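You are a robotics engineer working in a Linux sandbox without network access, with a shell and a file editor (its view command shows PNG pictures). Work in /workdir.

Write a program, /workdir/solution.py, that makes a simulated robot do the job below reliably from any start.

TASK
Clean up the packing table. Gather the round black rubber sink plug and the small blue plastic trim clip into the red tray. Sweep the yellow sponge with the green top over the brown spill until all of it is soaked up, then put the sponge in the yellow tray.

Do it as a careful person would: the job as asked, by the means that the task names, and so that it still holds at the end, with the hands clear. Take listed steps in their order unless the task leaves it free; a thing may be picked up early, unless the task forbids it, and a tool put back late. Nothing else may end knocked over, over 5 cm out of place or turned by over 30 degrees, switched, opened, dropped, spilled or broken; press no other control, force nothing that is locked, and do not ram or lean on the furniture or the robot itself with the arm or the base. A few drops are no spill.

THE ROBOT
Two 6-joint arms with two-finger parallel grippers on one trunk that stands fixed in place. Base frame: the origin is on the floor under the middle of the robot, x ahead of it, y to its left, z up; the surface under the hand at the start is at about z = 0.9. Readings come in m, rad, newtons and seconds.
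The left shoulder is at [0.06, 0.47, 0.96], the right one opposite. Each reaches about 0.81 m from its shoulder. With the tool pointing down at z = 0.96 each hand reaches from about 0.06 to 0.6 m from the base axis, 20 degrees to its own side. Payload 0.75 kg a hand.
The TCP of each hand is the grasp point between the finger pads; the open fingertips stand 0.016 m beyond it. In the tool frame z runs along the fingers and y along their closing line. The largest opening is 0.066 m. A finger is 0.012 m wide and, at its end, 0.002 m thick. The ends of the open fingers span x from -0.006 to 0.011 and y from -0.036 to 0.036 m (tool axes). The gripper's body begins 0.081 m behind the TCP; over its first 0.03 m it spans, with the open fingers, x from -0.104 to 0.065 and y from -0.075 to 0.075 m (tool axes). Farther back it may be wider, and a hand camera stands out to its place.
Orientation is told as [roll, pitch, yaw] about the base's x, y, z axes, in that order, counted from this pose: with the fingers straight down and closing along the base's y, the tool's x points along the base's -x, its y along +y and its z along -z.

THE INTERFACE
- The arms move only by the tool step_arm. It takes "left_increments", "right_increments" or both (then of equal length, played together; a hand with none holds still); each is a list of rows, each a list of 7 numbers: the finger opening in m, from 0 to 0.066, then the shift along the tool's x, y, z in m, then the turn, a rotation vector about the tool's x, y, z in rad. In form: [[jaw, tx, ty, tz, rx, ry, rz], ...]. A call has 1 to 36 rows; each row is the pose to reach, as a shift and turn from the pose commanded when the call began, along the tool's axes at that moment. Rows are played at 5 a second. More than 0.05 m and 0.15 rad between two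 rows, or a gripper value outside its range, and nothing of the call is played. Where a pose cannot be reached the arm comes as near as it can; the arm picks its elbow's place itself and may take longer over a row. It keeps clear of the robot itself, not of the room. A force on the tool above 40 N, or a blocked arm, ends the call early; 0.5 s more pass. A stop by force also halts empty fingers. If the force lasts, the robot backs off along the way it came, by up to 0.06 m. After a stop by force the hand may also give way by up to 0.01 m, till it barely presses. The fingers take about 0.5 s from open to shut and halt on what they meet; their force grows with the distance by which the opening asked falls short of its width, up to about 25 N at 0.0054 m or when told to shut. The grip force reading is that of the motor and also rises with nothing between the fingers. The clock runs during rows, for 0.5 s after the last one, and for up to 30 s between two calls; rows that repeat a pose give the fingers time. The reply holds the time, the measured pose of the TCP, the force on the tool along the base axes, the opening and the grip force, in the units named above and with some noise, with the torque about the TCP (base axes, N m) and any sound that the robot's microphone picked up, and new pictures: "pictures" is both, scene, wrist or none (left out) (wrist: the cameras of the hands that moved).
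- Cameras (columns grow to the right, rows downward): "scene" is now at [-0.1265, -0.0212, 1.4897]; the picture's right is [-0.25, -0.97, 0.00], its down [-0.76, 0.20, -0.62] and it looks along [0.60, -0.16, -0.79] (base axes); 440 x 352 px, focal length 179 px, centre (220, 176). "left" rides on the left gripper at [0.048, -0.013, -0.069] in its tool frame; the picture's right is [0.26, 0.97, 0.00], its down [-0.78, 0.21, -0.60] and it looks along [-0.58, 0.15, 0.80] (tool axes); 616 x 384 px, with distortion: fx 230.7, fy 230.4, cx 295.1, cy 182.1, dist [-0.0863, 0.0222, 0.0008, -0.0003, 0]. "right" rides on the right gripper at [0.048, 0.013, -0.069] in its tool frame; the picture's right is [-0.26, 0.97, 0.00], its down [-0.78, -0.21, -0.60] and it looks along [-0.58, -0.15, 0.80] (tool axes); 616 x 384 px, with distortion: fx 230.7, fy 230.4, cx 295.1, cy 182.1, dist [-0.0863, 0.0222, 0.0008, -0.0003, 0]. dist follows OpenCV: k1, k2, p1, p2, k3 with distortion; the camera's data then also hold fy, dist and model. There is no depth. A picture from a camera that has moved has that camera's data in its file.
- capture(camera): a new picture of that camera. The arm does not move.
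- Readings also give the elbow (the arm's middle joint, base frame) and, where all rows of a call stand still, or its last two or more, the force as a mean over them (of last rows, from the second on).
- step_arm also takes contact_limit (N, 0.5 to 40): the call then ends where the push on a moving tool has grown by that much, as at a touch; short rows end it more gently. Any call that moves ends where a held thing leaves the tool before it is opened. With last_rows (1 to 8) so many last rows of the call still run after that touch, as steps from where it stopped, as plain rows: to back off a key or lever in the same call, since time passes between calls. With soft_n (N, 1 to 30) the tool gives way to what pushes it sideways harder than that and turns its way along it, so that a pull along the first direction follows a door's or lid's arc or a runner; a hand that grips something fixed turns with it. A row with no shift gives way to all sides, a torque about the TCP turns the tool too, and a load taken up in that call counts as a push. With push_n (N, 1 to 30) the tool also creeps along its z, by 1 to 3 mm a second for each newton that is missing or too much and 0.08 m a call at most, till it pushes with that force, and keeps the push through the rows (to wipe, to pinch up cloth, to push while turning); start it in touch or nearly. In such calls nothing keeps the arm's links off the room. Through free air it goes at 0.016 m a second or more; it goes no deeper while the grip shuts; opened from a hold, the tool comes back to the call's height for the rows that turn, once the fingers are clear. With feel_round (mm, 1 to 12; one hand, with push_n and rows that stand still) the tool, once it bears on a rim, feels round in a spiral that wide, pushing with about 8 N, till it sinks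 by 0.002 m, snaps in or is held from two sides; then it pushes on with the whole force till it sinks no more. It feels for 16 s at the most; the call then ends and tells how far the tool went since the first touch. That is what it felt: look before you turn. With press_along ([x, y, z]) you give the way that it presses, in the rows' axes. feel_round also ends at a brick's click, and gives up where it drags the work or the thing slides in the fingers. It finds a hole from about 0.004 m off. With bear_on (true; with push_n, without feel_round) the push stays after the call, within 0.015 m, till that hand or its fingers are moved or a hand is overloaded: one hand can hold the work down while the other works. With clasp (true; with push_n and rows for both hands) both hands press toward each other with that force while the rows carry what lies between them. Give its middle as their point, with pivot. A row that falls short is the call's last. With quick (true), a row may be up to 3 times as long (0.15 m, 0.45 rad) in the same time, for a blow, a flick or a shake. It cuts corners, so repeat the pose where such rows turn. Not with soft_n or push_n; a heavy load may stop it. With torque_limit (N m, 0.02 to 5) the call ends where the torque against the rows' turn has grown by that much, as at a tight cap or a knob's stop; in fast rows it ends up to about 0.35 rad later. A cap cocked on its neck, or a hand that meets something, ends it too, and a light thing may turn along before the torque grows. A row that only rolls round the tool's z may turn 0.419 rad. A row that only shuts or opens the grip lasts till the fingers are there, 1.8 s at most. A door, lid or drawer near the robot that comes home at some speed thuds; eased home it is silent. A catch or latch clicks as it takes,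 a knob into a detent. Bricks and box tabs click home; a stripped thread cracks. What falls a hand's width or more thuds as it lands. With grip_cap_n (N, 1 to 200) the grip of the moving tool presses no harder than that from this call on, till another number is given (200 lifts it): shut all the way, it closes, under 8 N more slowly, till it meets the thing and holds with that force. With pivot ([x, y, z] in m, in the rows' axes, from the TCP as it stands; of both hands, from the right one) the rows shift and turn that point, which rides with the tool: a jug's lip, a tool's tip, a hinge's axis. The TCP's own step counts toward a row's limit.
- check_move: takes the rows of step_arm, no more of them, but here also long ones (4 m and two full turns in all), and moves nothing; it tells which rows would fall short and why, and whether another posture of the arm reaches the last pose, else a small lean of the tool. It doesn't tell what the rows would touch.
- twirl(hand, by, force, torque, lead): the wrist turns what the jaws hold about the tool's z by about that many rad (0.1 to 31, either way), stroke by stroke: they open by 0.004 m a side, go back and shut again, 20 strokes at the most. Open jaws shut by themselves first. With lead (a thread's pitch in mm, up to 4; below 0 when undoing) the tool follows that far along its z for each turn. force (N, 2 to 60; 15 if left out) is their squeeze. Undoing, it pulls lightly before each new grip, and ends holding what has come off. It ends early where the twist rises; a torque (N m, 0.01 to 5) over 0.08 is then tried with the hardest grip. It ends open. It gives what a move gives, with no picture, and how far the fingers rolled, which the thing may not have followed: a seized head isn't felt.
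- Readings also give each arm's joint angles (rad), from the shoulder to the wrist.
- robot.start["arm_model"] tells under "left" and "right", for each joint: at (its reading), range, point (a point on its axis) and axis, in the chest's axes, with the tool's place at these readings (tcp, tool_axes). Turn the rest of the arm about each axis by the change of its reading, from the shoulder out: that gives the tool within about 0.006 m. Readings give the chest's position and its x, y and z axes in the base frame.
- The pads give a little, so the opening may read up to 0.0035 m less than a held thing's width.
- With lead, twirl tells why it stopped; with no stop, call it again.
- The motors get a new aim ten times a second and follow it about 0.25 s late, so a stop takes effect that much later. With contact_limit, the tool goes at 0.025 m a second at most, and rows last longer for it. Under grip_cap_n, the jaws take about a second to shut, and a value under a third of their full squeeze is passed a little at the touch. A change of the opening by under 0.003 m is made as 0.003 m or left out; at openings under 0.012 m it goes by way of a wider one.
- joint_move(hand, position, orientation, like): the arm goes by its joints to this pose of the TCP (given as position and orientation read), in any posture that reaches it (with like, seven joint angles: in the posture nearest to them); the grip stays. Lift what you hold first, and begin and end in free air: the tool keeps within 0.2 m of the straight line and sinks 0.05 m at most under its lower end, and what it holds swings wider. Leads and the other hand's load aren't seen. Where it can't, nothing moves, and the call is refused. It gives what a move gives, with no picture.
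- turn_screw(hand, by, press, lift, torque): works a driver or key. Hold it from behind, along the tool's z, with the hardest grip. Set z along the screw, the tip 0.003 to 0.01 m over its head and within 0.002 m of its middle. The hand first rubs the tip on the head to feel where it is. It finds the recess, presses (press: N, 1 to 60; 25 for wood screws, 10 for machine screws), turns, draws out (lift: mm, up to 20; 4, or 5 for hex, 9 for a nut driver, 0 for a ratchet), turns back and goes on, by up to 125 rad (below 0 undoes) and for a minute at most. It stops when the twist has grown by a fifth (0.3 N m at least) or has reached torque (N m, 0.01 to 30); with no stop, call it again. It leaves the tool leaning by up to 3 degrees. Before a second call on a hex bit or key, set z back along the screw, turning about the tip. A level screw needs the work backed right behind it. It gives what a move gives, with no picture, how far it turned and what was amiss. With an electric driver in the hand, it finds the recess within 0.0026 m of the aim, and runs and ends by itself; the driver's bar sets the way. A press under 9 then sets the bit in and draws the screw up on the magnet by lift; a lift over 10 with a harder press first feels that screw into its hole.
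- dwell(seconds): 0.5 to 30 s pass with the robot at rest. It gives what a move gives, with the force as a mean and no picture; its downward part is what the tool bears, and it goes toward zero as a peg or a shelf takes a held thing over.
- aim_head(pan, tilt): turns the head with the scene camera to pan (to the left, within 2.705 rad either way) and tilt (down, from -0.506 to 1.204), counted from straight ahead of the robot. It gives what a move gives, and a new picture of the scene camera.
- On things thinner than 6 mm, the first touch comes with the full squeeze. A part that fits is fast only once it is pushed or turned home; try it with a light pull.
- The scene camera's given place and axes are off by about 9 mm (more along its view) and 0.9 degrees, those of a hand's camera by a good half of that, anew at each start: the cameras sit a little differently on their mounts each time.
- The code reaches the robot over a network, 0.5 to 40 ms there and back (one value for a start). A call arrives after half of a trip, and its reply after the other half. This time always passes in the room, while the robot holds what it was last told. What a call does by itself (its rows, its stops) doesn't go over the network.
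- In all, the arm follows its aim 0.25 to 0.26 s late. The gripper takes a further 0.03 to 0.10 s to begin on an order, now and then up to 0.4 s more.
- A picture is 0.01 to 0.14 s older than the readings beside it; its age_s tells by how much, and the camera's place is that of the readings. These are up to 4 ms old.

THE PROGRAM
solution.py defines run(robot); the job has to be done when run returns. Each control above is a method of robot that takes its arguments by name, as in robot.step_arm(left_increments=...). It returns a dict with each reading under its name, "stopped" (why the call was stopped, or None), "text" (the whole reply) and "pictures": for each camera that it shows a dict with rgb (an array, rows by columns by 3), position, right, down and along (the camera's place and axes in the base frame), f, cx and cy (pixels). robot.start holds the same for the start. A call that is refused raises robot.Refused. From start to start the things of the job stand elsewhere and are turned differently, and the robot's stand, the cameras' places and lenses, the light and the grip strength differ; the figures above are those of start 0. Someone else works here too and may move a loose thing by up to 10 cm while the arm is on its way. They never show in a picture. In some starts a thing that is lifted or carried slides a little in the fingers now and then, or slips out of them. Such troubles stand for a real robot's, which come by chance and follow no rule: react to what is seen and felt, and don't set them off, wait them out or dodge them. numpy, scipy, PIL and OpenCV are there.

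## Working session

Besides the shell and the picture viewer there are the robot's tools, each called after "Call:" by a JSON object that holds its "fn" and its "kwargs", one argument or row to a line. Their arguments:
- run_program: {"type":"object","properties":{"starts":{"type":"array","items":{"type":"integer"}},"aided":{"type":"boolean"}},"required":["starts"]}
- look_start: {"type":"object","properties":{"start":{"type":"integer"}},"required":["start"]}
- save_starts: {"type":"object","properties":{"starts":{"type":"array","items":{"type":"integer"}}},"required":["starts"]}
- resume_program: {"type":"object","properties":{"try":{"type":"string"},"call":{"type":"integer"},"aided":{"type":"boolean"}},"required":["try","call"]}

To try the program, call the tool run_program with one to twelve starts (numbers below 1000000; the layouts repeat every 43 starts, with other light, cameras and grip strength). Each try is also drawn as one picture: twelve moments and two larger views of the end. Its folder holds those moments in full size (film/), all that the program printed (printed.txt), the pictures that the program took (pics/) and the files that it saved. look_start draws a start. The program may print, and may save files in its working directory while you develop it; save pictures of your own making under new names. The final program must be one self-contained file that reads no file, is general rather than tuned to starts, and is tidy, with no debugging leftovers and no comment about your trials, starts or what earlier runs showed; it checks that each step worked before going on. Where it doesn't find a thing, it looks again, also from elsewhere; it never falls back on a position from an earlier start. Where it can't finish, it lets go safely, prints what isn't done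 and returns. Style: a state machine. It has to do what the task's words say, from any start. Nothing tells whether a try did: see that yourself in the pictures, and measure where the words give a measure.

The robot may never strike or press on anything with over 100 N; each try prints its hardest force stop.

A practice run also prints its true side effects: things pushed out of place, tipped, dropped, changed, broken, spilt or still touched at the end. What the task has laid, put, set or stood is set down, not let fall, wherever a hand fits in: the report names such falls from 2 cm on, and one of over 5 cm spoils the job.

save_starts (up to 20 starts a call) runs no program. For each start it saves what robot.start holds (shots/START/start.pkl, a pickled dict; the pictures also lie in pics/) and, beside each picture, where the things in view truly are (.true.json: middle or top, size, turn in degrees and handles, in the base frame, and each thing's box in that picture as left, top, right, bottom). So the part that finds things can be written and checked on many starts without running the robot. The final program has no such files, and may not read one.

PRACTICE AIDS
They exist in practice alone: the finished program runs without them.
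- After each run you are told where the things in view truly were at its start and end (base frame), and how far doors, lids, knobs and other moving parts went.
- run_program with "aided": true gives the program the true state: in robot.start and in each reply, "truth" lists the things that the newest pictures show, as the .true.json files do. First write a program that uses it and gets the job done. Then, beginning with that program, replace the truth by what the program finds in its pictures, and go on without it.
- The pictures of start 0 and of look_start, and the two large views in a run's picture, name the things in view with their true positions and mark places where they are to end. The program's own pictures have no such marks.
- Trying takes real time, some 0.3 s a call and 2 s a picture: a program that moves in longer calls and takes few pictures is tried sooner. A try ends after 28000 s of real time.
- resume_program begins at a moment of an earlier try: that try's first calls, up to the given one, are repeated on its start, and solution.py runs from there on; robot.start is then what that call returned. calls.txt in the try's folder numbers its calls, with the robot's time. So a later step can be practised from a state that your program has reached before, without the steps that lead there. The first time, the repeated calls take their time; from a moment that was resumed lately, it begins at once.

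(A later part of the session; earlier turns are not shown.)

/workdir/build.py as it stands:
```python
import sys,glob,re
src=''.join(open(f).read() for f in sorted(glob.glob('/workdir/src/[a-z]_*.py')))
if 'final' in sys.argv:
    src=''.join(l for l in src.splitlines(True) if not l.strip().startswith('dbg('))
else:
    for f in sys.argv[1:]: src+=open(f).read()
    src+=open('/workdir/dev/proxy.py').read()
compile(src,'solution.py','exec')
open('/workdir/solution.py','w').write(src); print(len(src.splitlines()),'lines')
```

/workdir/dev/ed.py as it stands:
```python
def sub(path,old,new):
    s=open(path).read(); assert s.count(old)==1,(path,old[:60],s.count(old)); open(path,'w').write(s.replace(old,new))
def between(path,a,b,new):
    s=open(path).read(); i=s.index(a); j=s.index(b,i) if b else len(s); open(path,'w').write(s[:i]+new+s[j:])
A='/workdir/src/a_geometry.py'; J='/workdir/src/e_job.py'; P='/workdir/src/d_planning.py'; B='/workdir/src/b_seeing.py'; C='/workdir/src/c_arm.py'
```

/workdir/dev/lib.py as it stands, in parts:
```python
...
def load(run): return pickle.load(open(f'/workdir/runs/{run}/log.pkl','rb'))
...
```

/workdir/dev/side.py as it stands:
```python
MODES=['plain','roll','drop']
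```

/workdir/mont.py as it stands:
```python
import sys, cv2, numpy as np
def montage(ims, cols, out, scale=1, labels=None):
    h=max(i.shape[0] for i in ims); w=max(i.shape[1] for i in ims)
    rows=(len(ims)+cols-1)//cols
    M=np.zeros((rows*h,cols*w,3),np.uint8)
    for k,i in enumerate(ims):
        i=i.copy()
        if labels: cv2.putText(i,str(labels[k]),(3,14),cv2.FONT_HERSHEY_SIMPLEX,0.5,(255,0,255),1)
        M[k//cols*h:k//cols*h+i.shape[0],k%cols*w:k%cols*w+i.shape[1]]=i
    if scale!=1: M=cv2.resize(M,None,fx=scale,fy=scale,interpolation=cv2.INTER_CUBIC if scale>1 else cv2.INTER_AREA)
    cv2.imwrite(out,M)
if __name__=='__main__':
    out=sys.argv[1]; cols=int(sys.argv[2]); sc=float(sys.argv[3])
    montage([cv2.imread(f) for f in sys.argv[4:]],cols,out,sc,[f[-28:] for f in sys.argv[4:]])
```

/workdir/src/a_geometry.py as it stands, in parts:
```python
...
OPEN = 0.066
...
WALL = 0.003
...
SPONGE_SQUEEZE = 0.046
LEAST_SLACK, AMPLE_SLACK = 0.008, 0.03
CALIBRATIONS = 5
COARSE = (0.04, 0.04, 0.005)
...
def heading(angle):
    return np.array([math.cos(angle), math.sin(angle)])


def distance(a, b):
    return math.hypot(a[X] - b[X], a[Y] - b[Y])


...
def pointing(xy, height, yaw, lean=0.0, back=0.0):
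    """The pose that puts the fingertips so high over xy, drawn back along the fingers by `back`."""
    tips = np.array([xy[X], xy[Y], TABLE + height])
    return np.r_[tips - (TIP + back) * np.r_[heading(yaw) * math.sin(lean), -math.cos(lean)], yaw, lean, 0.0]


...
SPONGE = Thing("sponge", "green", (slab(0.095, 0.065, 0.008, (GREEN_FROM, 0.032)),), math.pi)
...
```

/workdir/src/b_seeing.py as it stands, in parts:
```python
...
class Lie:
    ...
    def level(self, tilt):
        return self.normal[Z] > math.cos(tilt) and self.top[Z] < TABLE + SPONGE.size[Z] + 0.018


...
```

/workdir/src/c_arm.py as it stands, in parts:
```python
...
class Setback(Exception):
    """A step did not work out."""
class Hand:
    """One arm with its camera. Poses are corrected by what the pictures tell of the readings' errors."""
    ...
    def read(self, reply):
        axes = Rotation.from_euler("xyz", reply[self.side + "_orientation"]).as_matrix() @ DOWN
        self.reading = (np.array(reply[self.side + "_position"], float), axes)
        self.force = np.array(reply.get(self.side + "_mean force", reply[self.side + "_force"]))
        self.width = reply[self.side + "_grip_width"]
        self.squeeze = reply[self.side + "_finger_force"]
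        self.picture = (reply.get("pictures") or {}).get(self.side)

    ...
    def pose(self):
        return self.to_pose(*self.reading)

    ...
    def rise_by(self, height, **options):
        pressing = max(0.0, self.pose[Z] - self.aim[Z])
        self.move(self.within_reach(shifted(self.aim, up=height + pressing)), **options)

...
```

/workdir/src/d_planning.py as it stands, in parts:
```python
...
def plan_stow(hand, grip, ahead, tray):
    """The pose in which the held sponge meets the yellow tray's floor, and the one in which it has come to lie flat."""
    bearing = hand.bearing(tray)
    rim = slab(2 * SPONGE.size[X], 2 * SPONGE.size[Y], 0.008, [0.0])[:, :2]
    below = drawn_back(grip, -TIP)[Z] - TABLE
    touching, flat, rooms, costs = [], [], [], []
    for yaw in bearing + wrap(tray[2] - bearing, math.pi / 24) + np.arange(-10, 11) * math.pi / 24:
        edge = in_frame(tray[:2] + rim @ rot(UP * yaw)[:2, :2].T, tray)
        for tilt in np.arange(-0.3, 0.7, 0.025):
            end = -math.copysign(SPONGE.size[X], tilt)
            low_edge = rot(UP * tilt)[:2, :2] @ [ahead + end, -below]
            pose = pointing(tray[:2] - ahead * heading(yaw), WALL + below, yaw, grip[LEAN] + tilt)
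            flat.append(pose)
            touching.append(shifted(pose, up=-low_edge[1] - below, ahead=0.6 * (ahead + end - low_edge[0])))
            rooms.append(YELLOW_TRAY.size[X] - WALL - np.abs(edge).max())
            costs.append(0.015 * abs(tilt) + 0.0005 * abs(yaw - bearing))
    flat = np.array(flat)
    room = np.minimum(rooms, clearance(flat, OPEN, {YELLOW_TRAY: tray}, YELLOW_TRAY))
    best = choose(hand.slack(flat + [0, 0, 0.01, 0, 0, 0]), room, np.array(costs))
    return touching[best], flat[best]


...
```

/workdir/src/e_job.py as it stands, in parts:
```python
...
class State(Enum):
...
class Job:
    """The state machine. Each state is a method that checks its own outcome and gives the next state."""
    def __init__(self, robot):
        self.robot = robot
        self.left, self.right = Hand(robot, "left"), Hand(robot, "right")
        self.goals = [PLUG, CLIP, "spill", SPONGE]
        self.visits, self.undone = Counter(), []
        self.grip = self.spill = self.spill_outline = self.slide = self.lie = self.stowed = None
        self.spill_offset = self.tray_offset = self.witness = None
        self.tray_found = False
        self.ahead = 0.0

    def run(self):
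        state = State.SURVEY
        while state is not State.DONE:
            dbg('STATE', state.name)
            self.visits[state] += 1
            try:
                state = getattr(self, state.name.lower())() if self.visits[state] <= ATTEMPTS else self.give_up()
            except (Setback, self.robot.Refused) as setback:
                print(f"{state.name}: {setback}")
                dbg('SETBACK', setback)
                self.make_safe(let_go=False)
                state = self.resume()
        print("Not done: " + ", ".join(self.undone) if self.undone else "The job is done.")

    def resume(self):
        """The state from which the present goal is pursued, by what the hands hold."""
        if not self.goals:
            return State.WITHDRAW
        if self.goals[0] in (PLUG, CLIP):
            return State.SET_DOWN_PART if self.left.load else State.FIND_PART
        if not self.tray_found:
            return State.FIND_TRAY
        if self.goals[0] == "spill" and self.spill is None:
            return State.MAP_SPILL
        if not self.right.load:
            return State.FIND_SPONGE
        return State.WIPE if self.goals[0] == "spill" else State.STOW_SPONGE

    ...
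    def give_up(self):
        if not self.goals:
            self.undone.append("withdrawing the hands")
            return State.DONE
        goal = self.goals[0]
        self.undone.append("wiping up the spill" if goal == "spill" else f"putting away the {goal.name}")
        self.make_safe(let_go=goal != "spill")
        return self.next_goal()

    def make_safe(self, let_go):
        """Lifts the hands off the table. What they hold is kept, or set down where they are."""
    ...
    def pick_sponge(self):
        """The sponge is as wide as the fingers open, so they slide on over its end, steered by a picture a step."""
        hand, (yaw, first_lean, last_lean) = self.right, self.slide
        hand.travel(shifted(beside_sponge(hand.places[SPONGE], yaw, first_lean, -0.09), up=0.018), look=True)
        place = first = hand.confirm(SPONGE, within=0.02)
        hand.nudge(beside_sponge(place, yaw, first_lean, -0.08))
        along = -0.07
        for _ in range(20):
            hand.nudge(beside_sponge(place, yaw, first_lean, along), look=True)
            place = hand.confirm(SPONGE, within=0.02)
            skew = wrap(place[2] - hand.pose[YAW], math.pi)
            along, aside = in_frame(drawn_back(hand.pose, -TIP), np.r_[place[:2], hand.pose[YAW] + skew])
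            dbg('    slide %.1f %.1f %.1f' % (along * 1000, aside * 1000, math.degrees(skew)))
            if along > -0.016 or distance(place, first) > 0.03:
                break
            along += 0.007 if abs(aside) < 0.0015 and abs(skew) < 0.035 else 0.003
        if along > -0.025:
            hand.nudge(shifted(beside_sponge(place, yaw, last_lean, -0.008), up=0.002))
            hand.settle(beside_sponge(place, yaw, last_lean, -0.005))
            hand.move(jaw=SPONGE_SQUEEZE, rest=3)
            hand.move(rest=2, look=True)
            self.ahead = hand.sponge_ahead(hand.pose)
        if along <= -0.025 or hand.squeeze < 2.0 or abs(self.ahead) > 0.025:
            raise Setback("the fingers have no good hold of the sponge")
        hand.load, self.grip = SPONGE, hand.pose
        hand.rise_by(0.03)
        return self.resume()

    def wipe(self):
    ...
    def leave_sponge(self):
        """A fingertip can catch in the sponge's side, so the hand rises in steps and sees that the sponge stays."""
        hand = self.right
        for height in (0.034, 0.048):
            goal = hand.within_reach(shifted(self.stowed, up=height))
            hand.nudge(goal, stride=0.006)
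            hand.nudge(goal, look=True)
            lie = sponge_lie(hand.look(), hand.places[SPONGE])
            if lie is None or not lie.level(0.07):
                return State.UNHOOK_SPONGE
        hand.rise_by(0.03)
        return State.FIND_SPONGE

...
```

Call:
{"fn": "run_program", "kwargs": {
  "starts": [14,9,18,19,2,3,4,5],
  "aided": true
}}

```text
start 14: the program ran to its end; ended at 244 s after 127 calls; force stops 0; side effects: none; picture: runs/030_start14/film.png
truly, at the start (base frame, m): parts tray middle [0.445, 0.023, 0.92], turned 80.0 degrees; sink plug middle [0.572, 0.09, 0.91], turned -57.0 degrees; sponge middle [0.426, -0.33, 0.916]; parts tray middle [0.646, -0.164, 0.915], turned 27.0 degrees; brake pad box middle [0.43, -0.5, 0.937], turned -86.0 degrees
truly, at the end (base frame, m): trim clip middle [0.43, 0.027, 0.913], turned 172.0 degrees; parts tray middle [0.448, 0.017, 0.92], turned 80.0 degrees; sink plug middle [0.467, 0.004, 0.914], turned -36.0 degrees; sponge middle [0.65, -0.16, 0.92]; parts tray middle [0.646, -0.164, 0.915], turned 27.0 degrees; brake pad box middle [0.43, -0.5, 0.937], turned -86.0 degrees; fuel filter box middle [0.43, -0.68, 0.97], turned -98.0 degrees
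truly, parts that move: top packing table drawer slides from 0 (shut) to 336 (open) mm: 0 at the start, 0 to 0 on the way, 0 at the end; second packing table drawer slides from 0 (shut) to 336 (open) mm: 0 at the start, 0 to 0 on the way, 0 at the end
The job is done.

start 9: the program ran to its end; ended at 240 s after 128 calls; force stops 0; side effects: none; picture: runs/030_start9/film.png
truly, at the start (base frame, m): trim clip middle [0.403, 0.127, 0.909], turned -127.0 degrees; parts tray middle [0.508, 0.049, 0.92], turned -53.0 degrees; sink plug middle [0.615, 0.261, 0.91], turned -48.0 degrees; sponge middle [0.496, -0.244, 0.916]; parts tray middle [0.637, -0.189, 0.915], turned 48.0 degrees; brake pad box middle [0.48, -0.45, 0.937], turned -86.0 degrees
truly, at the end (base frame, m): trim clip middle [0.506, 0.054, 0.913], turned -54.0 degrees; parts tray middle [0.509, 0.053, 0.92], turned -49.0 degrees; sink plug middle [0.542, 0.047, 0.914], turned -35.0 degrees; sponge middle [0.642, -0.183, 0.92]; parts tray middle [0.637, -0.189, 0.915], turned 48.0 degrees; brake pad box middle [0.48, -0.45, 0.937], turned -86.0 degrees; fuel filter box middle [0.48, -0.63, 0.97], turned -98.0 degrees
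truly, parts that move: top packing table drawer slides from 0 (shut) to 336 (open) mm: 0 at the start, 0 to 0 on the way, 0 at the end; second packing table drawer slides from 0 (shut) to 336 (open) mm: 0 at the start, 0 to 0 on the way, 0 at the end
The job is done.

start 18: the program ran to its end; ended at 257 s after 139 calls; force stops 0; side effects: none; picture: runs/030_start18/film.png
truly, at the start (base frame, m): trim clip middle [0.31, 0.103, 0.909], turned 83.0 degrees; parts tray middle [0.42, 0.102, 0.92], turned 136.0 degrees; sink plug middle [0.642, 0.207, 0.91], turned -97.0 degrees; sponge middle [0.381, -0.245, 0.916]; parts tray middle [0.577, -0.169, 0.915], turned 113.0 degrees; brake pad box middle [0.38, -0.4, 0.937], turned -86.0 degrees
truly, at the end (base frame, m): trim clip middle [0.414, 0.13, 0.913], turned 118.0 degrees; parts tray middle [0.426, 0.103, 0.92], turned 136.0 degrees; sink plug middle [0.44, 0.092, 0.914], turned -115.0 degrees; sponge middle [0.584, -0.171, 0.92]; parts tray middle [0.577, -0.169, 0.915], turned 113.0 degrees; fuel filter box middle [0.38, -0.58, 0.97], turned -98.0 degrees; brake pad box middle [0.38, -0.4, 0.937], turned -86.0 degrees; parts tray middle [0.37, -0.8, 0.93], turned -90.0 degrees
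truly, parts that move: top packing table drawer slides from 0 (shut) to 336 (open) mm: 0 at the start, 0 to 0 on the way, 0 at the end; scanner clear key slides from 0 (shut) to 4 (open) mm: -0 at the start, -0 to -0 on the way, -0 at the end; second packing table drawer slides from 0 (shut) to 336 (open) mm: 0 at the start, 0 to 0 on the way, 0 at the end
The job is done.

start 19: the program ran to its end; ended at 256 s after 139 calls; force stops 0; side effects: none; picture: runs/030_start19/film.png
truly, at the start (base frame, m): trim clip middle [0.483, 0.371, 0.909], turned -132.0 degrees; parts tray middle [0.383, 0.127, 0.92], turned 178.0 degrees; sink plug middle [0.503, 0.118, 0.91], turned 5.0 degrees; sponge middle [0.379, -0.186, 0.916]; parts tray middle [0.575, -0.059, 0.915], turned 32.0 degrees; brake pad box middle [0.43, -0.35, 0.937], turned -86.0 degrees
truly, at the end (base frame, m): trim clip middle [0.376, 0.144, 0.913], turned 90.0 degrees; parts tray middle [0.378, 0.13, 0.92], turned 180.0 degrees; sink plug middle [0.382, 0.107, 0.914], turned -61.0 degrees; sponge middle [0.578, -0.055, 0.92]; parts tray middle [0.575, -0.06, 0.915], turned 32.0 degrees; fuel filter box middle [0.43, -0.53, 0.97], turned -98.0 degrees; brake pad box middle [0.43, -0.35, 0.937], turned -86.0 degrees; parts tray middle [0.42, -0.75, 0.93], turned -90.0 degrees
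truly, parts that move: top packing table drawer slides from 0 (shut) to 336 (open) mm: 0 at the start, 0 to 0 on the way, 0 at the end; second packing table drawer slides from 0 (shut) to 336 (open) mm: 0 at the start, 0 to 0 on the way, 0 at the end
PICK_PART: the trim clip is not where it was
The job is done.

start 2: the program ran to its end; ended at 249 s after 134 calls; force stops 0; side effects: none; picture: runs/030_start2/film.png
truly, at the start (base frame, m): trim clip middle [0.452, 0.233, 0.909], turned -128.0 degrees; parts tray middle [0.437, 0.016, 0.92], turned 168.0 degrees; sink plug middle [0.47, 0.154, 0.91], turned 16.0 degrees; sponge middle [0.356, -0.293, 0.916]; parts tray middle [0.604, -0.159, 0.915], turned -42.0 degrees; brake pad box middle [0.38, -0.45, 0.937], turned -86.0 degrees
truly, at the end (base frame, m): trim clip middle [0.429, 0.028, 0.913], turned 166.0 degrees; parts tray middle [0.442, 0.022, 0.92], turned 167.0 degrees; sink plug middle [0.458, 0.001, 0.914], turned 0.0 degrees; sponge middle [0.614, -0.162, 0.92]; parts tray middle [0.604, -0.159, 0.915], turned -42.0 degrees; brake pad box middle [0.38, -0.45, 0.937], turned -86.0 degrees; fuel filter box middle [0.38, -0.63, 0.97], turned -98.0 degrees
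truly, parts that move: top packing table drawer slides from 0 (shut) to 336 (open) mm: 0 at the start, 0 to 0 on the way, 0 at the end; second packing table drawer slides from 0 (shut) to 336 (open) mm: 0 at the start, 0 to 0 on the way, 0 at the end
The job is done.

start 3: the program ran to its end; ended at 229 s after 125 calls; force stops 0; side effects: none; picture: runs/030_start3/film.png
truly, at the start (base frame, m): trim clip middle [0.403, 0.346, 0.909], turned 179.0 degrees; parts tray middle [0.426, 0.131, 0.92], turned -27.0 degrees; sink plug middle [0.665, 0.199, 0.91], turned -20.0 degrees; sponge middle [0.319, -0.189, 0.916]; parts tray middle [0.617, -0.133, 0.915], turned -152.0 degrees; brake pad box middle [0.38, -0.4, 0.937], turned -86.0 degrees
truly, at the end (base frame, m): trim clip middle [0.404, 0.137, 0.913], turned 154.0 degrees; parts tray middle [0.429, 0.134, 0.92], turned -27.0 degrees; sink plug middle [0.45, 0.121, 0.914], turned -19.0 degrees; sponge middle [0.621, -0.132, 0.92]; parts tray middle [0.617, -0.133, 0.915], turned -152.0 degrees; fuel filter box middle [0.38, -0.58, 0.97], turned -98.0 degrees; brake pad box middle [0.38, -0.4, 0.937], turned -86.0 degrees; parts tray middle [0.37, -0.8, 0.93], turned -90.0 degrees
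truly, parts that move: top packing table drawer slides from 0 (shut) to 336 (open) mm: 0 at the start, 0 to 0 on the way, 0 at the end; second packing table drawer slides from 0 (shut) to 336 (open) mm: 0 at the start, 0 to 0 on the way, 0 at the end; scanner clear key slides from 0 (shut) to 4 (open) mm: -0 at the start, -0 to -0 on the way, -0 at the end
The job is done.

start 4: the program ran to its end; ended at 258 s after 145 calls; force stops 0; side effects: none; picture: runs/030_start4/film.png
truly, at the start (base frame, m): trim clip middle [0.366, 0.077, 0.909], turned -149.0 degrees; parts tray middle [0.538, -0.014, 0.92], turned 8.0 degrees; sink plug middle [0.579, 0.187, 0.91], turned 46.0 degrees; sponge middle [0.353, -0.273, 0.916]; parts tray middle [0.619, -0.206, 0.915], turned -33.0 degrees; brake pad box middle [0.43, -0.45, 0.937], turned -86.0 degrees
truly, at the end (base frame, m): trim clip middle [0.53, -0.01, 0.913], turned 128.0 degrees; parts tray middle [0.535, -0.01, 0.92], turned 11.0 degrees; sink plug middle [0.557, -0.034, 0.914], turned 32.0 degrees; sponge middle [0.625, -0.201, 0.92]; parts tray middle [0.621, -0.207, 0.915], turned -32.0 degrees; brake pad box middle [0.43, -0.45, 0.937], turned -86.0 degrees; fuel filter box middle [0.43, -0.63, 0.97], turned -98.0 degrees
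truly, parts that move: top packing table drawer slides from 0 (shut) to 336 (open) mm: 0 at the start, 0 to 0 on the way, 0 at the end; second packing table drawer slides from 0 (shut) to 336 (open) mm: 0 at the start, 0 to 0 on the way, 0 at the end; scanner clear key slides from 0 (shut) to 4 (open) mm: -0 at the start, -0 to -0 on the way, -0 at the end
The job is done.

start 5: the program ran to its end; ended at 252 s after 142 calls; force stops 0; side effects: none; picture: runs/030_start5/film.png
truly, at the start (base frame, m): trim clip middle [0.381, 0.169, 0.909], turned -91.0 degrees; parts tray middle [0.427, 0.074, 0.92], turned -103.0 degrees; sink plug middle [0.463, 0.301, 0.91], turned -143.0 degrees; sponge middle [0.302, -0.181, 0.916]; parts tray middle [0.505, -0.204, 0.915], turned -43.0 degrees; brake pad box middle [0.38, -0.4, 0.937], turned -86.0 degrees
truly, at the end (base frame, m): trim clip middle [0.405, 0.089, 0.913], turned -14.0 degrees; parts tray middle [0.43, 0.08, 0.92], turned -104.0 degrees; sink plug middle [0.44, 0.061, 0.914], turned -174.0 degrees; sponge middle [0.511, -0.203, 0.92]; parts tray middle [0.505, -0.204, 0.915], turned -43.0 degrees; fuel filter box middle [0.38, -0.58, 0.97], turned -98.0 degrees; brake pad box middle [0.38, -0.4, 0.937], turned -86.0 degrees; parts tray middle [0.37, -0.8, 0.93], turned -90.0 degrees
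truly, parts that move: top packing table drawer slides from 0 (shut) to 336 (open) mm: 0 at the start, 0 to 0 on the way, 0 at the end; scanner clear key slides from 0 (shut) to 4 (open) mm: -0 at the start, -0 to -0 on the way, -0 at the end; second packing table drawer slides from 0 (shut) to 336 (open) mm: 0 at the start, 0 to 0 on the way, 0 at the end
The job is done.
```

```bash
cd /workdir; python3 dev/sum.py 030; cat > dev/wiped.py <<'E'
import pickle,cv2,numpy as np,sys,re,glob
sys.path.insert(0,'/workdir')
from mont import montage
ims=[];lab=[]
for d in sorted(glob.glob(f'/workdir/runs/{sys.argv[1]}_start*')):
    log=pickle.load(open(f'{d}/log.pkl','rb')); t=open(f'{d}/trace.txt').read()
    a=int(re.findall(r'#(\d+) l',t[:t.index('spill left')])[-1]); b=int(re.findall(r'#(\d+) l',t[:t.rindex('remains')])[-1])
    for i in (a,b):
        ims.append(np.ascontiguousarray(log[i][2]['pictures']['left']['rgb'][0:260,130:460,::-1])); lab.append(f'{d.split("start")[-1]} #{i}')
montage(ims,4,'/workdir/tmp/a.png',1.0,lab)
E
python3 dev/wiped.py 030
```

```text
030_start2 fpdfpdYMFPWCSLHLF. Fmax 34 low [4, -2, 4, 5, -1] slides 10 ahead [6, 5, 5] rem ['0'] intray ['[ 0.0013 -0.0128]'] tilt ['1.8', '7.4', '3.2', '3.4', '3.0'] watch [[-1, 0], [-2, 0]]
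030_start3 fpdfpdYMFPWCSLF. Fmax 33 low [3, 4, 4, 5, -2] slides 10 ahead [7, 5, 6] rem ['0'] intray ['[-0.0009 -0.0032]'] tilt ['0.9', '0.4', '0.7', '0.7'] watch [[0, 0]]
030_start4 fpdfpdYMFPWCSLHLHLF. Fmax 35 low [2, 0, 1, 6, -1] slides 11 ahead [4, 4, 4] rem ['0'] intray ['[0.0071 0.0004]'] tilt ['1.6', '9.7', '12.9', '1.8', '1.8', '1.2'] watch [[0, 1], [2, -3]]
030_start5 fpdfpdYMFPWCSLHLF. Fmax 29 low [3, 0, 2, 3, -1] slides 11 ahead [5, 6, 5] rem ['0'] intray ['[-0.0086 -0.0002]'] tilt ['3.0', '10.0', '2.8', '2.5', '2.5'] watch [[-1, 0], [-1, 0]]
030_start9 fpdfpdYMFPWCSLF. Fmax 31 low [4, 2, 4, 2, 0] slides 10 ahead [7, 6, 7] rem ['0'] intray ['[0.007  0.0005]'] tilt ['2.9', '1.5', '1.4', '1.2'] watch [[-1, -1], [-5, 5]]
030_start14 fpdfpdYMFPWCSLF. Fmax 39 low [4, 1, 5, 5, -1] slides 10 ahead [7, 5, 5] rem ['0'] intray ['[ 0.0017 -0.004 ]'] tilt ['2.3', '1.8', '1.8', '1.2'] watch [[0, 0], [1, -1]]
030_start18 fpdfpdYMFPWCSLF. Fmax 33 low [3, -2, 3, -1, 1] slides 13 ahead [5, 4, 4] rem ['0'] intray ['[ 0.0038 -0.003 ]'] tilt ['1.1', '2.7', '2.8', '2.6'] watch [[-1, 0], [-4, 4]]
030_start19 fpdfpfpdYMFPWCSLF. Fmax 36 low [4, 2, 2, 3, 0] slides 10 ahead [9, 7, 8] rem ['0'] intray ['[ 0.0016 -0.004 ]'] tilt ['2.5', '1.0', '0.9', '0.4'] watch [[-1, 0], [-2, 2]]
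```

View /workdir/tmp/a.png

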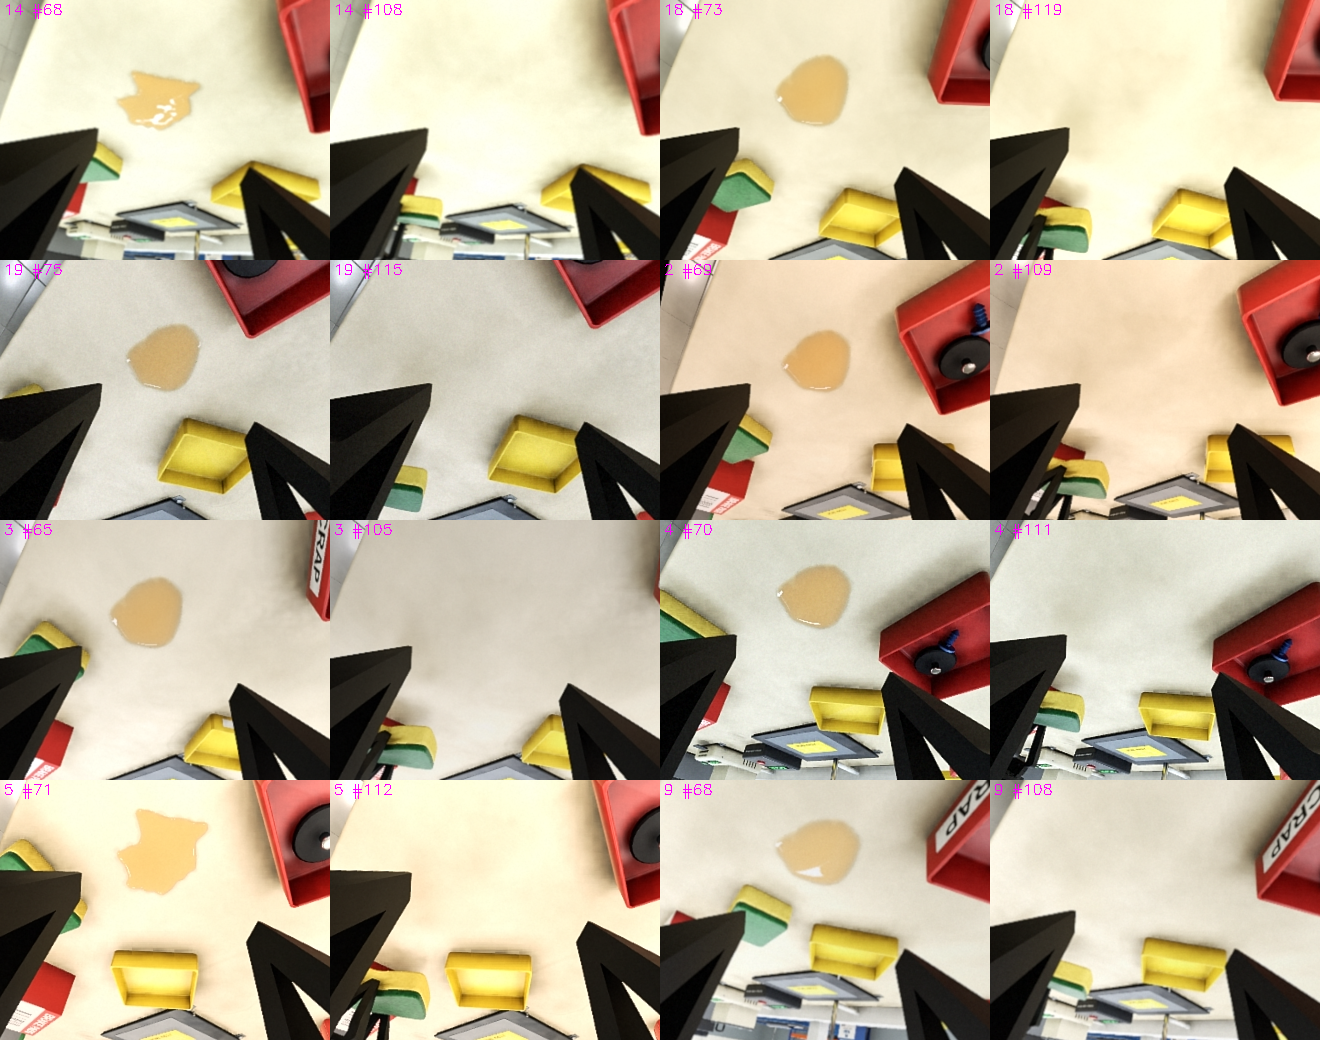

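```bash
cd /workdir; python3 - <<'E'
import glob,re,pickle,numpy as np
np.set_printoptions(precision=0,suppress=True,linewidth=200)
for d in sorted(glob.glob('/workdir/runs/030_start*')+glob.glob('/workdir/runs/029_start*')):
    t=open(d+'/trace.txt').read().splitlines(); log=pickle.load(open(d+'/log.pkl','rb'))
    big=[];stow=[]
    for l in t:
        if l.startswith('STATE'): st=l.split()[1]
        m=re.match(r'  #(\d+) (.) .*F=(\[.*?\])',l)
        if m:
            F=np.linalg.norm(eval(m[3]))
            if F>32: big.append('%s#%s:%d'%(st[:6],m[1],F))
            if st=='STOW_SPONGE' and m[2]=='r': stow.append(int(m[1]))
    out=[]
    for i in (stow[0],stow[1],stow[-4],stow[-2],stow[-1]):
        r=log[i][2]; T=r['truth']; s=[x for x in T if x['name']=='sponge']; y=[x for x in T if 'tray' in x['name'] and x['centre'][2]<0.918]
        yaw=r['right_orientation'][2]; c,sn=np.cos(yaw),np.sin(yaw)
        if s and y: o=1000*(np.array(s[0]['centre'])-y[0]['centre']); out.append(np.array([c*o[0]+sn*o[1],-sn*o[0]+c*o[1],o[2]]))
    print(d[-11:],'lean %.2f'%-r['right_orientation'][1],*out,big)
E
```

```text
/029_start0 lean 0.56 [ 5. -5. 62.] [ 5. -4. 53.] [ 5. -1. 14.] [ 5. -3. 11.] [ 4. -2. 15.] ['UNHOOK#138:32']
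029_start12 lean 0.53 [-2. -2. 68.] [-1. -4. 59.] [-0. -1. 21.] [ 3. -1.  9.] [ 5. -1.  5.] []
029_start14 lean 0.52 [ 6.  1. 57.] [ 4.  0. 45.] [4. 1. 7.] [4. 1. 5.] [5. 1. 5.] ['STOW_S#117:36', 'LEAVE_#129:37']
029_start15 lean 0.32 [ 2.  1. 64.] [ 5.  1. 50.] [3. 1. 8.] [ 4.  0. 10.] [ 4. -0.  5.] []
029_start16 lean 0.41 [ 3.  2. 56.] [ 4.  0. 46.] [4. 0. 6.] [3. 2. 7.] [4. 1. 5.] ['SET_DO#45:33', 'LEAVE_#120:32']
029_start17 lean 0.28 [ 3.  1. 54.] [ 1. -3. 40.] [ 1. -0.  5.] [ 1. -0.  5.] [ 2. -0.  5.] []
030_start14 lean 0.53 [ 2. -0. 74.] [ 5.  2. 46.] [5. 2. 9.] [5. 1. 5.] [5. 2. 5.] ['STOW_S#111:32', 'STOW_S#113:35', 'LEAVE_#123:38']
030_start18 lean 0.28 [ 5. -3. 70.] [ 7. -3. 41.] [ 6. -3.  7.] [ 5. -3.  5.] [ 6. -3.  5.] ['LEAVE_#133:32']
030_start19 lean 0.51 [ 3. -1. 77.] [ 1.  2. 50.] [1. 1. 6.] [5. 1. 8.] [6. 2. 5.] ['STOW_S#118:32', 'STOW_S#120:34', 'LEAVE_#132:35']
/030_start2 lean 0.40 [ 5. -4. 74.] [ 6. -4. 47.] [ 4. -6. 10.] [ 4. -6.  6.] [ 4. -6.  5.] ['UNHOOK#123:33', 'LEAVE_#130:32', 'LEAVE_#131:33']
/030_start3 lean 0.50 [ 2. -0. 69.] [ 4. -2. 46.] [ 4. -1.  6.] [ 4. -1.  5.] [ 4. -0.  5.] ['STOW_S#110:32']
/030_start4 lean 0.41 [ 3. -1. 70.] [ 2. -3. 43.] [ 3. -1. 17.] [ 3. -1.  5.] [ 3. -1.  5.] ['STOW_S#116:33', 'LEAVE_#140:34']
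/030_start5 lean 0.21 [ 0. -1. 75.] [ 3. -4. 47.] [ 1. -2.  7.] [ 1. -2.  5.] [ 2. -3.  5.] []
/030_start9 lean 0.46 [ 6. -1. 70.] [ 6. -1. 42.] [6. 1. 7.] [6. 1. 5.] [8. 1. 5.] []
```

```bash
cd /workdir; python3 - <<'E'
exec(open('/workdir/dev/ed.py').read())
sub(A,"0.008, 0.03\n","0.008, 0.035\n")
sub(J,"not lie.level(0.07)","not lie.level(0.1)")
sub(P,"pose = pointing(tray[:2] - ahead * heading(yaw), WALL + below","pose = pointing(tray[:2] - (ahead + 0.003) * heading(yaw), WALL + below")
sub(J,"""                self.make_safe(let_go=False)
                state = self.resume()
""","""                if self.stowed is None:
                    self.make_safe(let_go=False)
                state = self.resume()
""")
sub(J,"""        if not self.right.load:
            return State.FIND_SPONGE
""","""        if self.stowed is not None:
            return State.LEAVE_SPONGE
        if not self.right.load:
            return State.FIND_SPONGE
""")
sub(J,"""        hand.rise_by(0.03)
        return State.FIND_SPONGE
""","""        self.stowed = None
        hand.rise_by(0.03)
        return State.FIND_SPONGE
""")
sub(J,"""        self.make_safe(let_go=goal != "spill")
""","""        self.stowed = None
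        self.make_safe(let_go=goal != "spill")
""")
E
cat > dev/inject.py <<'E'

_move=Hand.move
_todo={}
def _faulty(self,*wp,**k):
    import inspect
    fn=[f.function for f in inspect.stack()[1:4]]
    key=(self.load.name,fn[1]) if self.load and fn[0]=='travel' else None
    if key in _todo and distance(self.aim,wp[-1])>0.03:
        share=_todo.pop(key); n=len(wp)-1; u=share*(n-1); i=int(u)
        cut=wp[i]+(u-i)*(wp[min(i+1,n)]-wp[i])
        _move(self,*wp[:i+1],cut); load,jaw=self.load,self.jaw; self.load=None
        _move(self,jaw=OPEN if load is SPONGE else min(OPEN,self.width+0.012),rest=3); _move(self,jaw=jaw,rest=3); self.load=load
        print('INJECT',key,'share %.2f'%share,self.pose[:3].round(3))
        raise Setback(f"the {self.load.name} slipped out of the fingers")
    return _move(self,*wp,**k)
Hand.move=_faulty
def run(robot):
    rng=np.random.default_rng(int(robot.start['left_position'][0]*1e4)+SEED)
    _todo.update({('sink plug','set_down_part'):rng.uniform(0.1,1),('trim clip','set_down_part'):rng.uniform(0.1,1)})
    _todo[('sponge',str(rng.choice(['wipe','stow_sponge','stow_sponge','stow_sponge'])))]=rng.uniform(0.3,0.9)
    Job(robot).run()
E
echo "SEED=0" > dev/side.py; python3 build.py dev/side.py dev/inject.py
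```

```text
1303 lines
```

Call:
{"fn": "run_program", "kwargs": {
  "starts": [43,44,45,46,47,48],
  "aided": true
}}

```text
start 43: the program ran to its end; ended at 401 s after 237 calls; force stops 0; side effects: wash sponge tipped; wash sponge is still touched; picture: runs/031_start43/film.png
truly, at the start (base frame, m): parts tray middle [0.317, 0.02, 0.92], turned 177.0 degrees; sink plug middle [0.507, 0.098, 0.91], turned 132.0 degrees; sponge middle [0.404, -0.312, 0.916]; parts tray middle [0.637, -0.13, 0.915], turned -99.0 degrees; brake pad box middle [0.38, -0.45, 0.937], turned -86.0 degrees
truly, at the end (base frame, m): parts tray middle [0.32, 0.019, 0.92], turned 177.0 degrees; sink plug middle [0.329, 0.031, 0.915], turned -105.0 degrees; sponge middle [0.221, -0.472, 1.134]; parts tray middle [0.638, -0.131, 0.915], turned -99.0 degrees; brake pad box middle [0.38, -0.45, 0.937], turned -86.0 degrees; fuel filter box middle [0.38, -0.63, 0.97], turned -98.0 degrees
truly, parts that move: top packing table drawer slides from 0 (shut) to 336 (open) mm: 0 at the start, 0 to 0 on the way, 0 at the end; scanner clear key slides from 0 (shut) to 4 (open) mm: -0 at the start, -0 to -0 on the way, -0 at the end; second packing table drawer slides from 0 (shut) to 336 (open) mm: 0 at the start, 0 to 0 on the way, 0 at the end
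INJECT ('sink plug', 'set_down_part') share 0.83 [0.335 0.062 0.989]
SET_DOWN_PART: the sink plug slipped out of the fingers
INJECT ('trim clip', 'set_down_part') share 0.34 [0.426 0.18  0.99 ]
SET_DOWN_PART: the trim clip slipped out of the fingers
INJECT ('sponge', 'stow_sponge') share 0.42 [ 0.481 -0.232  1.011]
STOW_SPONGE: the sponge slipped out of the fingers
Not done: putting away the sponge

start 44: the program ran to its end; ended at 686 s after 300 calls; force stops 0; side effects: none; picture: runs/031_start44/film.png
truly, at the start (base frame, m): trim clip middle [0.465, 0.32, 0.909], turned -179.0 degrees; parts tray middle [0.539, 0.078, 0.92], turned 39.0 degrees; sink plug middle [0.496, 0.253, 0.91], turned -90.0 degrees; sponge middle [0.421, -0.244, 0.916]; parts tray middle [0.622, -0.154, 0.915], turned -99.0 degrees; brake pad box middle [0.43, -0.4, 0.937], turned -86.0 degrees
truly, at the end (base frame, m): trim clip middle [0.547, 0.059, 0.912], turned -72.0 degrees; parts tray middle [0.535, 0.076, 0.92], turned 39.0 degrees; sink plug middle [0.46, 0.184, 0.911], turned -179.0 degrees; sponge middle [0.622, -0.149, 0.92]; parts tray middle [0.623, -0.154, 0.915], turned -99.0 degrees; fuel filter box middle [0.43, -0.58, 0.97], turned -98.0 degrees; brake pad box middle [0.43, -0.4, 0.937], turned -86.0 degrees; parts tray middle [0.42, -0.8, 0.93], turned -90.0 degrees
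truly, parts that move: top packing table drawer slides from 0 (shut) to 336 (open) mm: 0 at the start, 0 to 0 on the way, 0 at the end; scanner clear key slides from 0 (shut) to 4 (open) mm: -0 at the start, -0 to -0 on the way, -0 at the end; second packing table drawer slides from 0 (shut) to 336 (open) mm: 0 at the start, 0 to 0 on the way, 0 at the end
INJECT ('sink plug', 'set_down_part') share 0.76 [0.492 0.144 0.999]
SET_DOWN_PART: the sink plug slipped out of the fingers
FIND_PART: the sink plug is nowhere to be seen
FIND_PART: the sink plug is nowhere to be seen
FIND_PART: the sink plug is nowhere to be seen
FIND_PART: the sink plug is nowhere to be seen
FIND_PART: the sink plug is nowhere to be seen
FIND_PART: the sink plug is nowhere to be seen
FIND_PART: the sink plug is nowhere to be seen
INJECT ('trim clip', 'set_down_part') share 0.88 [0.49  0.135 1.012]
SET_DOWN_PART: the trim clip slipped out of the fingers
INJECT ('sponge', 'stow_sponge') share 0.45 [ 0.505 -0.207  1.011]
STOW_SPONGE: the sponge slipped out of the fingers
Not done: putting away the sink plug

start 45: the program ran to its end; ended at 331 s after 185 calls; force stops 0; side effects: none; picture: runs/031_start45/film.png
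truly, at the start (base frame, m): trim clip middle [0.452, 0.233, 0.909], turned -128.0 degrees; parts tray middle [0.437, 0.016, 0.92], turned 168.0 degrees; sink plug middle [0.47, 0.154, 0.91], turned 16.0 degrees; sponge middle [0.356, -0.293, 0.916]; parts tray middle [0.604, -0.159, 0.915], turned -42.0 degrees; brake pad box middle [0.38, -0.45, 0.937], turned -86.0 degrees
truly, at the end (base frame, m): trim clip middle [0.442, 0.031, 0.912], turned -10.0 degrees; parts tray middle [0.441, 0.016, 0.92], turned 167.0 degrees; sink plug middle [0.46, -0.007, 0.915], turned -10.0 degrees; sponge middle [0.622, -0.149, 0.92]; parts tray middle [0.617, -0.149, 0.915], turned -46.0 degrees; brake pad box middle [0.38, -0.45, 0.937], turned -86.0 degrees; fuel filter box middle [0.38, -0.63, 0.97], turned -98.0 degrees
truly, parts that move: top packing table drawer slides from 0 (shut) to 336 (open) mm: 0 at the start, 0 to 0 on the way, 0 at the end; second packing table drawer slides from 0 (shut) to 336 (open) mm: 0 at the start, 0 to 0 on the way, 0 at the end; scanner clear key slides from 0 (shut) to 4 (open) mm: -0 at the start, -0 to -0 on the way, -0 at the end
INJECT ('sink plug', 'set_down_part') share 0.80 [0.421 0.079 0.995]
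SET_DOWN_PART: the sink plug slipped out of the fingers
INJECT ('trim clip', 'set_down_part') share 0.90 [0.413 0.079 1.011]
SET_DOWN_PART: the trim clip slipped out of the fingers
INJECT ('sponge', 'stow_sponge') share 0.74 [ 0.54  -0.196  1.01 ]
STOW_SPONGE: the sponge slipped out of the fingers
The job is done.

start 46: the program ran to its end; ended at 286 s after 150 calls; force stops 0; side effects: none; picture: runs/031_start46/film.png
truly, at the start (base frame, m): trim clip middle [0.403, 0.346, 0.909], turned 179.0 degrees; parts tray middle [0.426, 0.131, 0.92], turned -27.0 degrees; sink plug middle [0.665, 0.199, 0.91], turned -20.0 degrees; sponge middle [0.319, -0.189, 0.916]; parts tray middle [0.617, -0.133, 0.915], turned -152.0 degrees; brake pad box middle [0.38, -0.4, 0.937], turned -86.0 degrees
truly, at the end (base frame, m): trim clip middle [0.444, 0.127, 0.913], turned 145.0 degrees; parts tray middle [0.427, 0.134, 0.92], turned -27.0 degrees; sink plug middle [0.415, 0.172, 0.914], turned -34.0 degrees; sponge middle [0.624, -0.131, 0.92]; parts tray middle [0.625, -0.127, 0.915], turned -151.0 degrees; fuel filter box middle [0.38, -0.58, 0.97], turned -98.0 degrees; brake pad box middle [0.38, -0.4, 0.937], turned -86.0 degrees; parts tray middle [0.37, -0.8, 0.93], turned -90.0 degrees
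truly, parts that move: top packing table drawer slides from 0 (shut) to 336 (open) mm: 0 at the start, 0 to 0 on the way, 0 at the end; second packing table drawer slides from 0 (shut) to 336 (open) mm: 0 at the start, 0 to 0 on the way, 0 at the end; scanner clear key slides from 0 (shut) to 4 (open) mm: -0 at the start, -0 to -0 on the way, -0 at the end
INJECT ('sink plug', 'set_down_part') share 0.92 [0.421 0.161 0.998]
SET_DOWN_PART: the sink plug slipped out of the fingers
INJECT ('trim clip', 'set_down_part') share 0.17 [0.402 0.316 1.01 ]
SET_DOWN_PART: the trim clip slipped out of the fingers
INJECT ('sponge', 'stow_sponge') share 0.81 [ 0.564 -0.154  1.012]
STOW_SPONGE: the sponge slipped out of the fingers
The job is done.

start 47: the program ran to its end; ended at 354 s after 206 calls; force stops 0; side effects: none; picture: runs/031_start47/film.png
truly, at the start (base frame, m): trim clip middle [0.366, 0.077, 0.909], turned -149.0 degrees; parts tray middle [0.538, -0.014, 0.92], turned 8.0 degrees; sink plug middle [0.579, 0.187, 0.91], turned 46.0 degrees; sponge middle [0.353, -0.273, 0.916]; parts tray middle [0.619, -0.206, 0.915], turned -33.0 degrees; brake pad box middle [0.43, -0.45, 0.937], turned -86.0 degrees
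truly, at the end (base frame, m): trim clip middle [0.536, -0.027, 0.912], turned -59.0 degrees; parts tray middle [0.535, -0.014, 0.92], turned 6.0 degrees; sink plug middle [0.567, -0.044, 0.915], turned 30.0 degrees; sponge middle [0.618, -0.205, 0.92]; parts tray middle [0.619, -0.206, 0.915], turned -33.0 degrees; brake pad box middle [0.43, -0.45, 0.937], turned -86.0 degrees; fuel filter box middle [0.43, -0.63, 0.97], turned -98.0 degrees
truly, parts that move: top packing table drawer slides from 0 (shut) to 336 (open) mm: 0 at the start, 0 to 0 on the way, 0 at the end; second packing table drawer slides from 0 (shut) to 336 (open) mm: 0 at the start, 0 to 0 on the way, 0 at the end; scanner clear key slides from 0 (shut) to 4 (open) mm: -0 at the start, -0 to -0 on the way, -0 at the end
INJECT ('sink plug', 'set_down_part') share 0.68 [0.513 0.088 0.995]
SET_DOWN_PART: the sink plug slipped out of the fingers
SET_DOWN_PART: the sink plug met something above the tray's floor
INJECT ('trim clip', 'set_down_part') share 0.57 [0.431 0.055 1.011]
SET_DOWN_PART: the trim clip slipped out of the fingers
INJECT ('sponge', 'wipe') share 0.34 [ 0.366 -0.239  1.001]
WIPE: the sponge slipped out of the fingers
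The job is done.

start 48: the program ran to its end; ended at 322 s after 181 calls; force stops 0; side effects: none; picture: runs/031_start48/film.png
truly, at the start (base frame, m): trim clip middle [0.381, 0.169, 0.909], turned -91.0 degrees; parts tray middle [0.427, 0.074, 0.92], turned -103.0 degrees; sink plug middle [0.463, 0.301, 0.91], turned -143.0 degrees; sponge middle [0.302, -0.181, 0.916]; parts tray middle [0.505, -0.204, 0.915], turned -43.0 degrees; brake pad box middle [0.38, -0.4, 0.937], turned -86.0 degrees
truly, at the end (base frame, m): trim clip middle [0.416, 0.085, 0.909], turned 132.0 degrees; parts tray middle [0.431, 0.078, 0.92], turned -104.0 degrees; sink plug middle [0.444, 0.055, 0.914], turned 178.0 degrees; sponge middle [0.368, -0.266, 0.916]; parts tray middle [0.506, -0.203, 0.915], turned -44.0 degrees; fuel filter box middle [0.38, -0.58, 0.97], turned -98.0 degrees; brake pad box middle [0.38, -0.4, 0.937], turned -86.0 degrees; parts tray middle [0.37, -0.8, 0.93], turned -90.0 degrees
truly, parts that move: top packing table drawer slides from 0 (shut) to 336 (open) mm: 0 at the start, 0 to 0 on the way, 0 at the end; scanner clear key slides from 0 (shut) to 4 (open) mm: -0 at the start, -0 to -0 on the way, -0 at the end; second packing table drawer slides from 0 (shut) to 336 (open) mm: 0 at the start, 0 to 0 on the way, 0 at the end
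PICK_PART: the sink plug is not where it was
INJECT ('sink plug', 'set_down_part') share 0.24 [0.491 0.202 0.993]
SET_DOWN_PART: the sink plug slipped out of the fingers
INJECT ('trim clip', 'set_down_part') share 0.19 [0.384 0.157 1.008]
SET_DOWN_PART: the trim clip slipped out of the fingers
INJECT ('sponge', 'stow_sponge') share 0.36 [ 0.414 -0.232  1.011]
STOW_SPONGE: the sponge slipped out of the fingers
FREE_SPONGE: the sponge is hemmed in
FREE_SPONGE: the sponge is hemmed in
FREE_SPONGE: the sponge is hemmed in
FREE_SPONGE: the sponge is hemmed in
FREE_SPONGE: the sponge is hemmed in
FREE_SPONGE: the sponge is hemmed in
Not done: putting away the sponge
```

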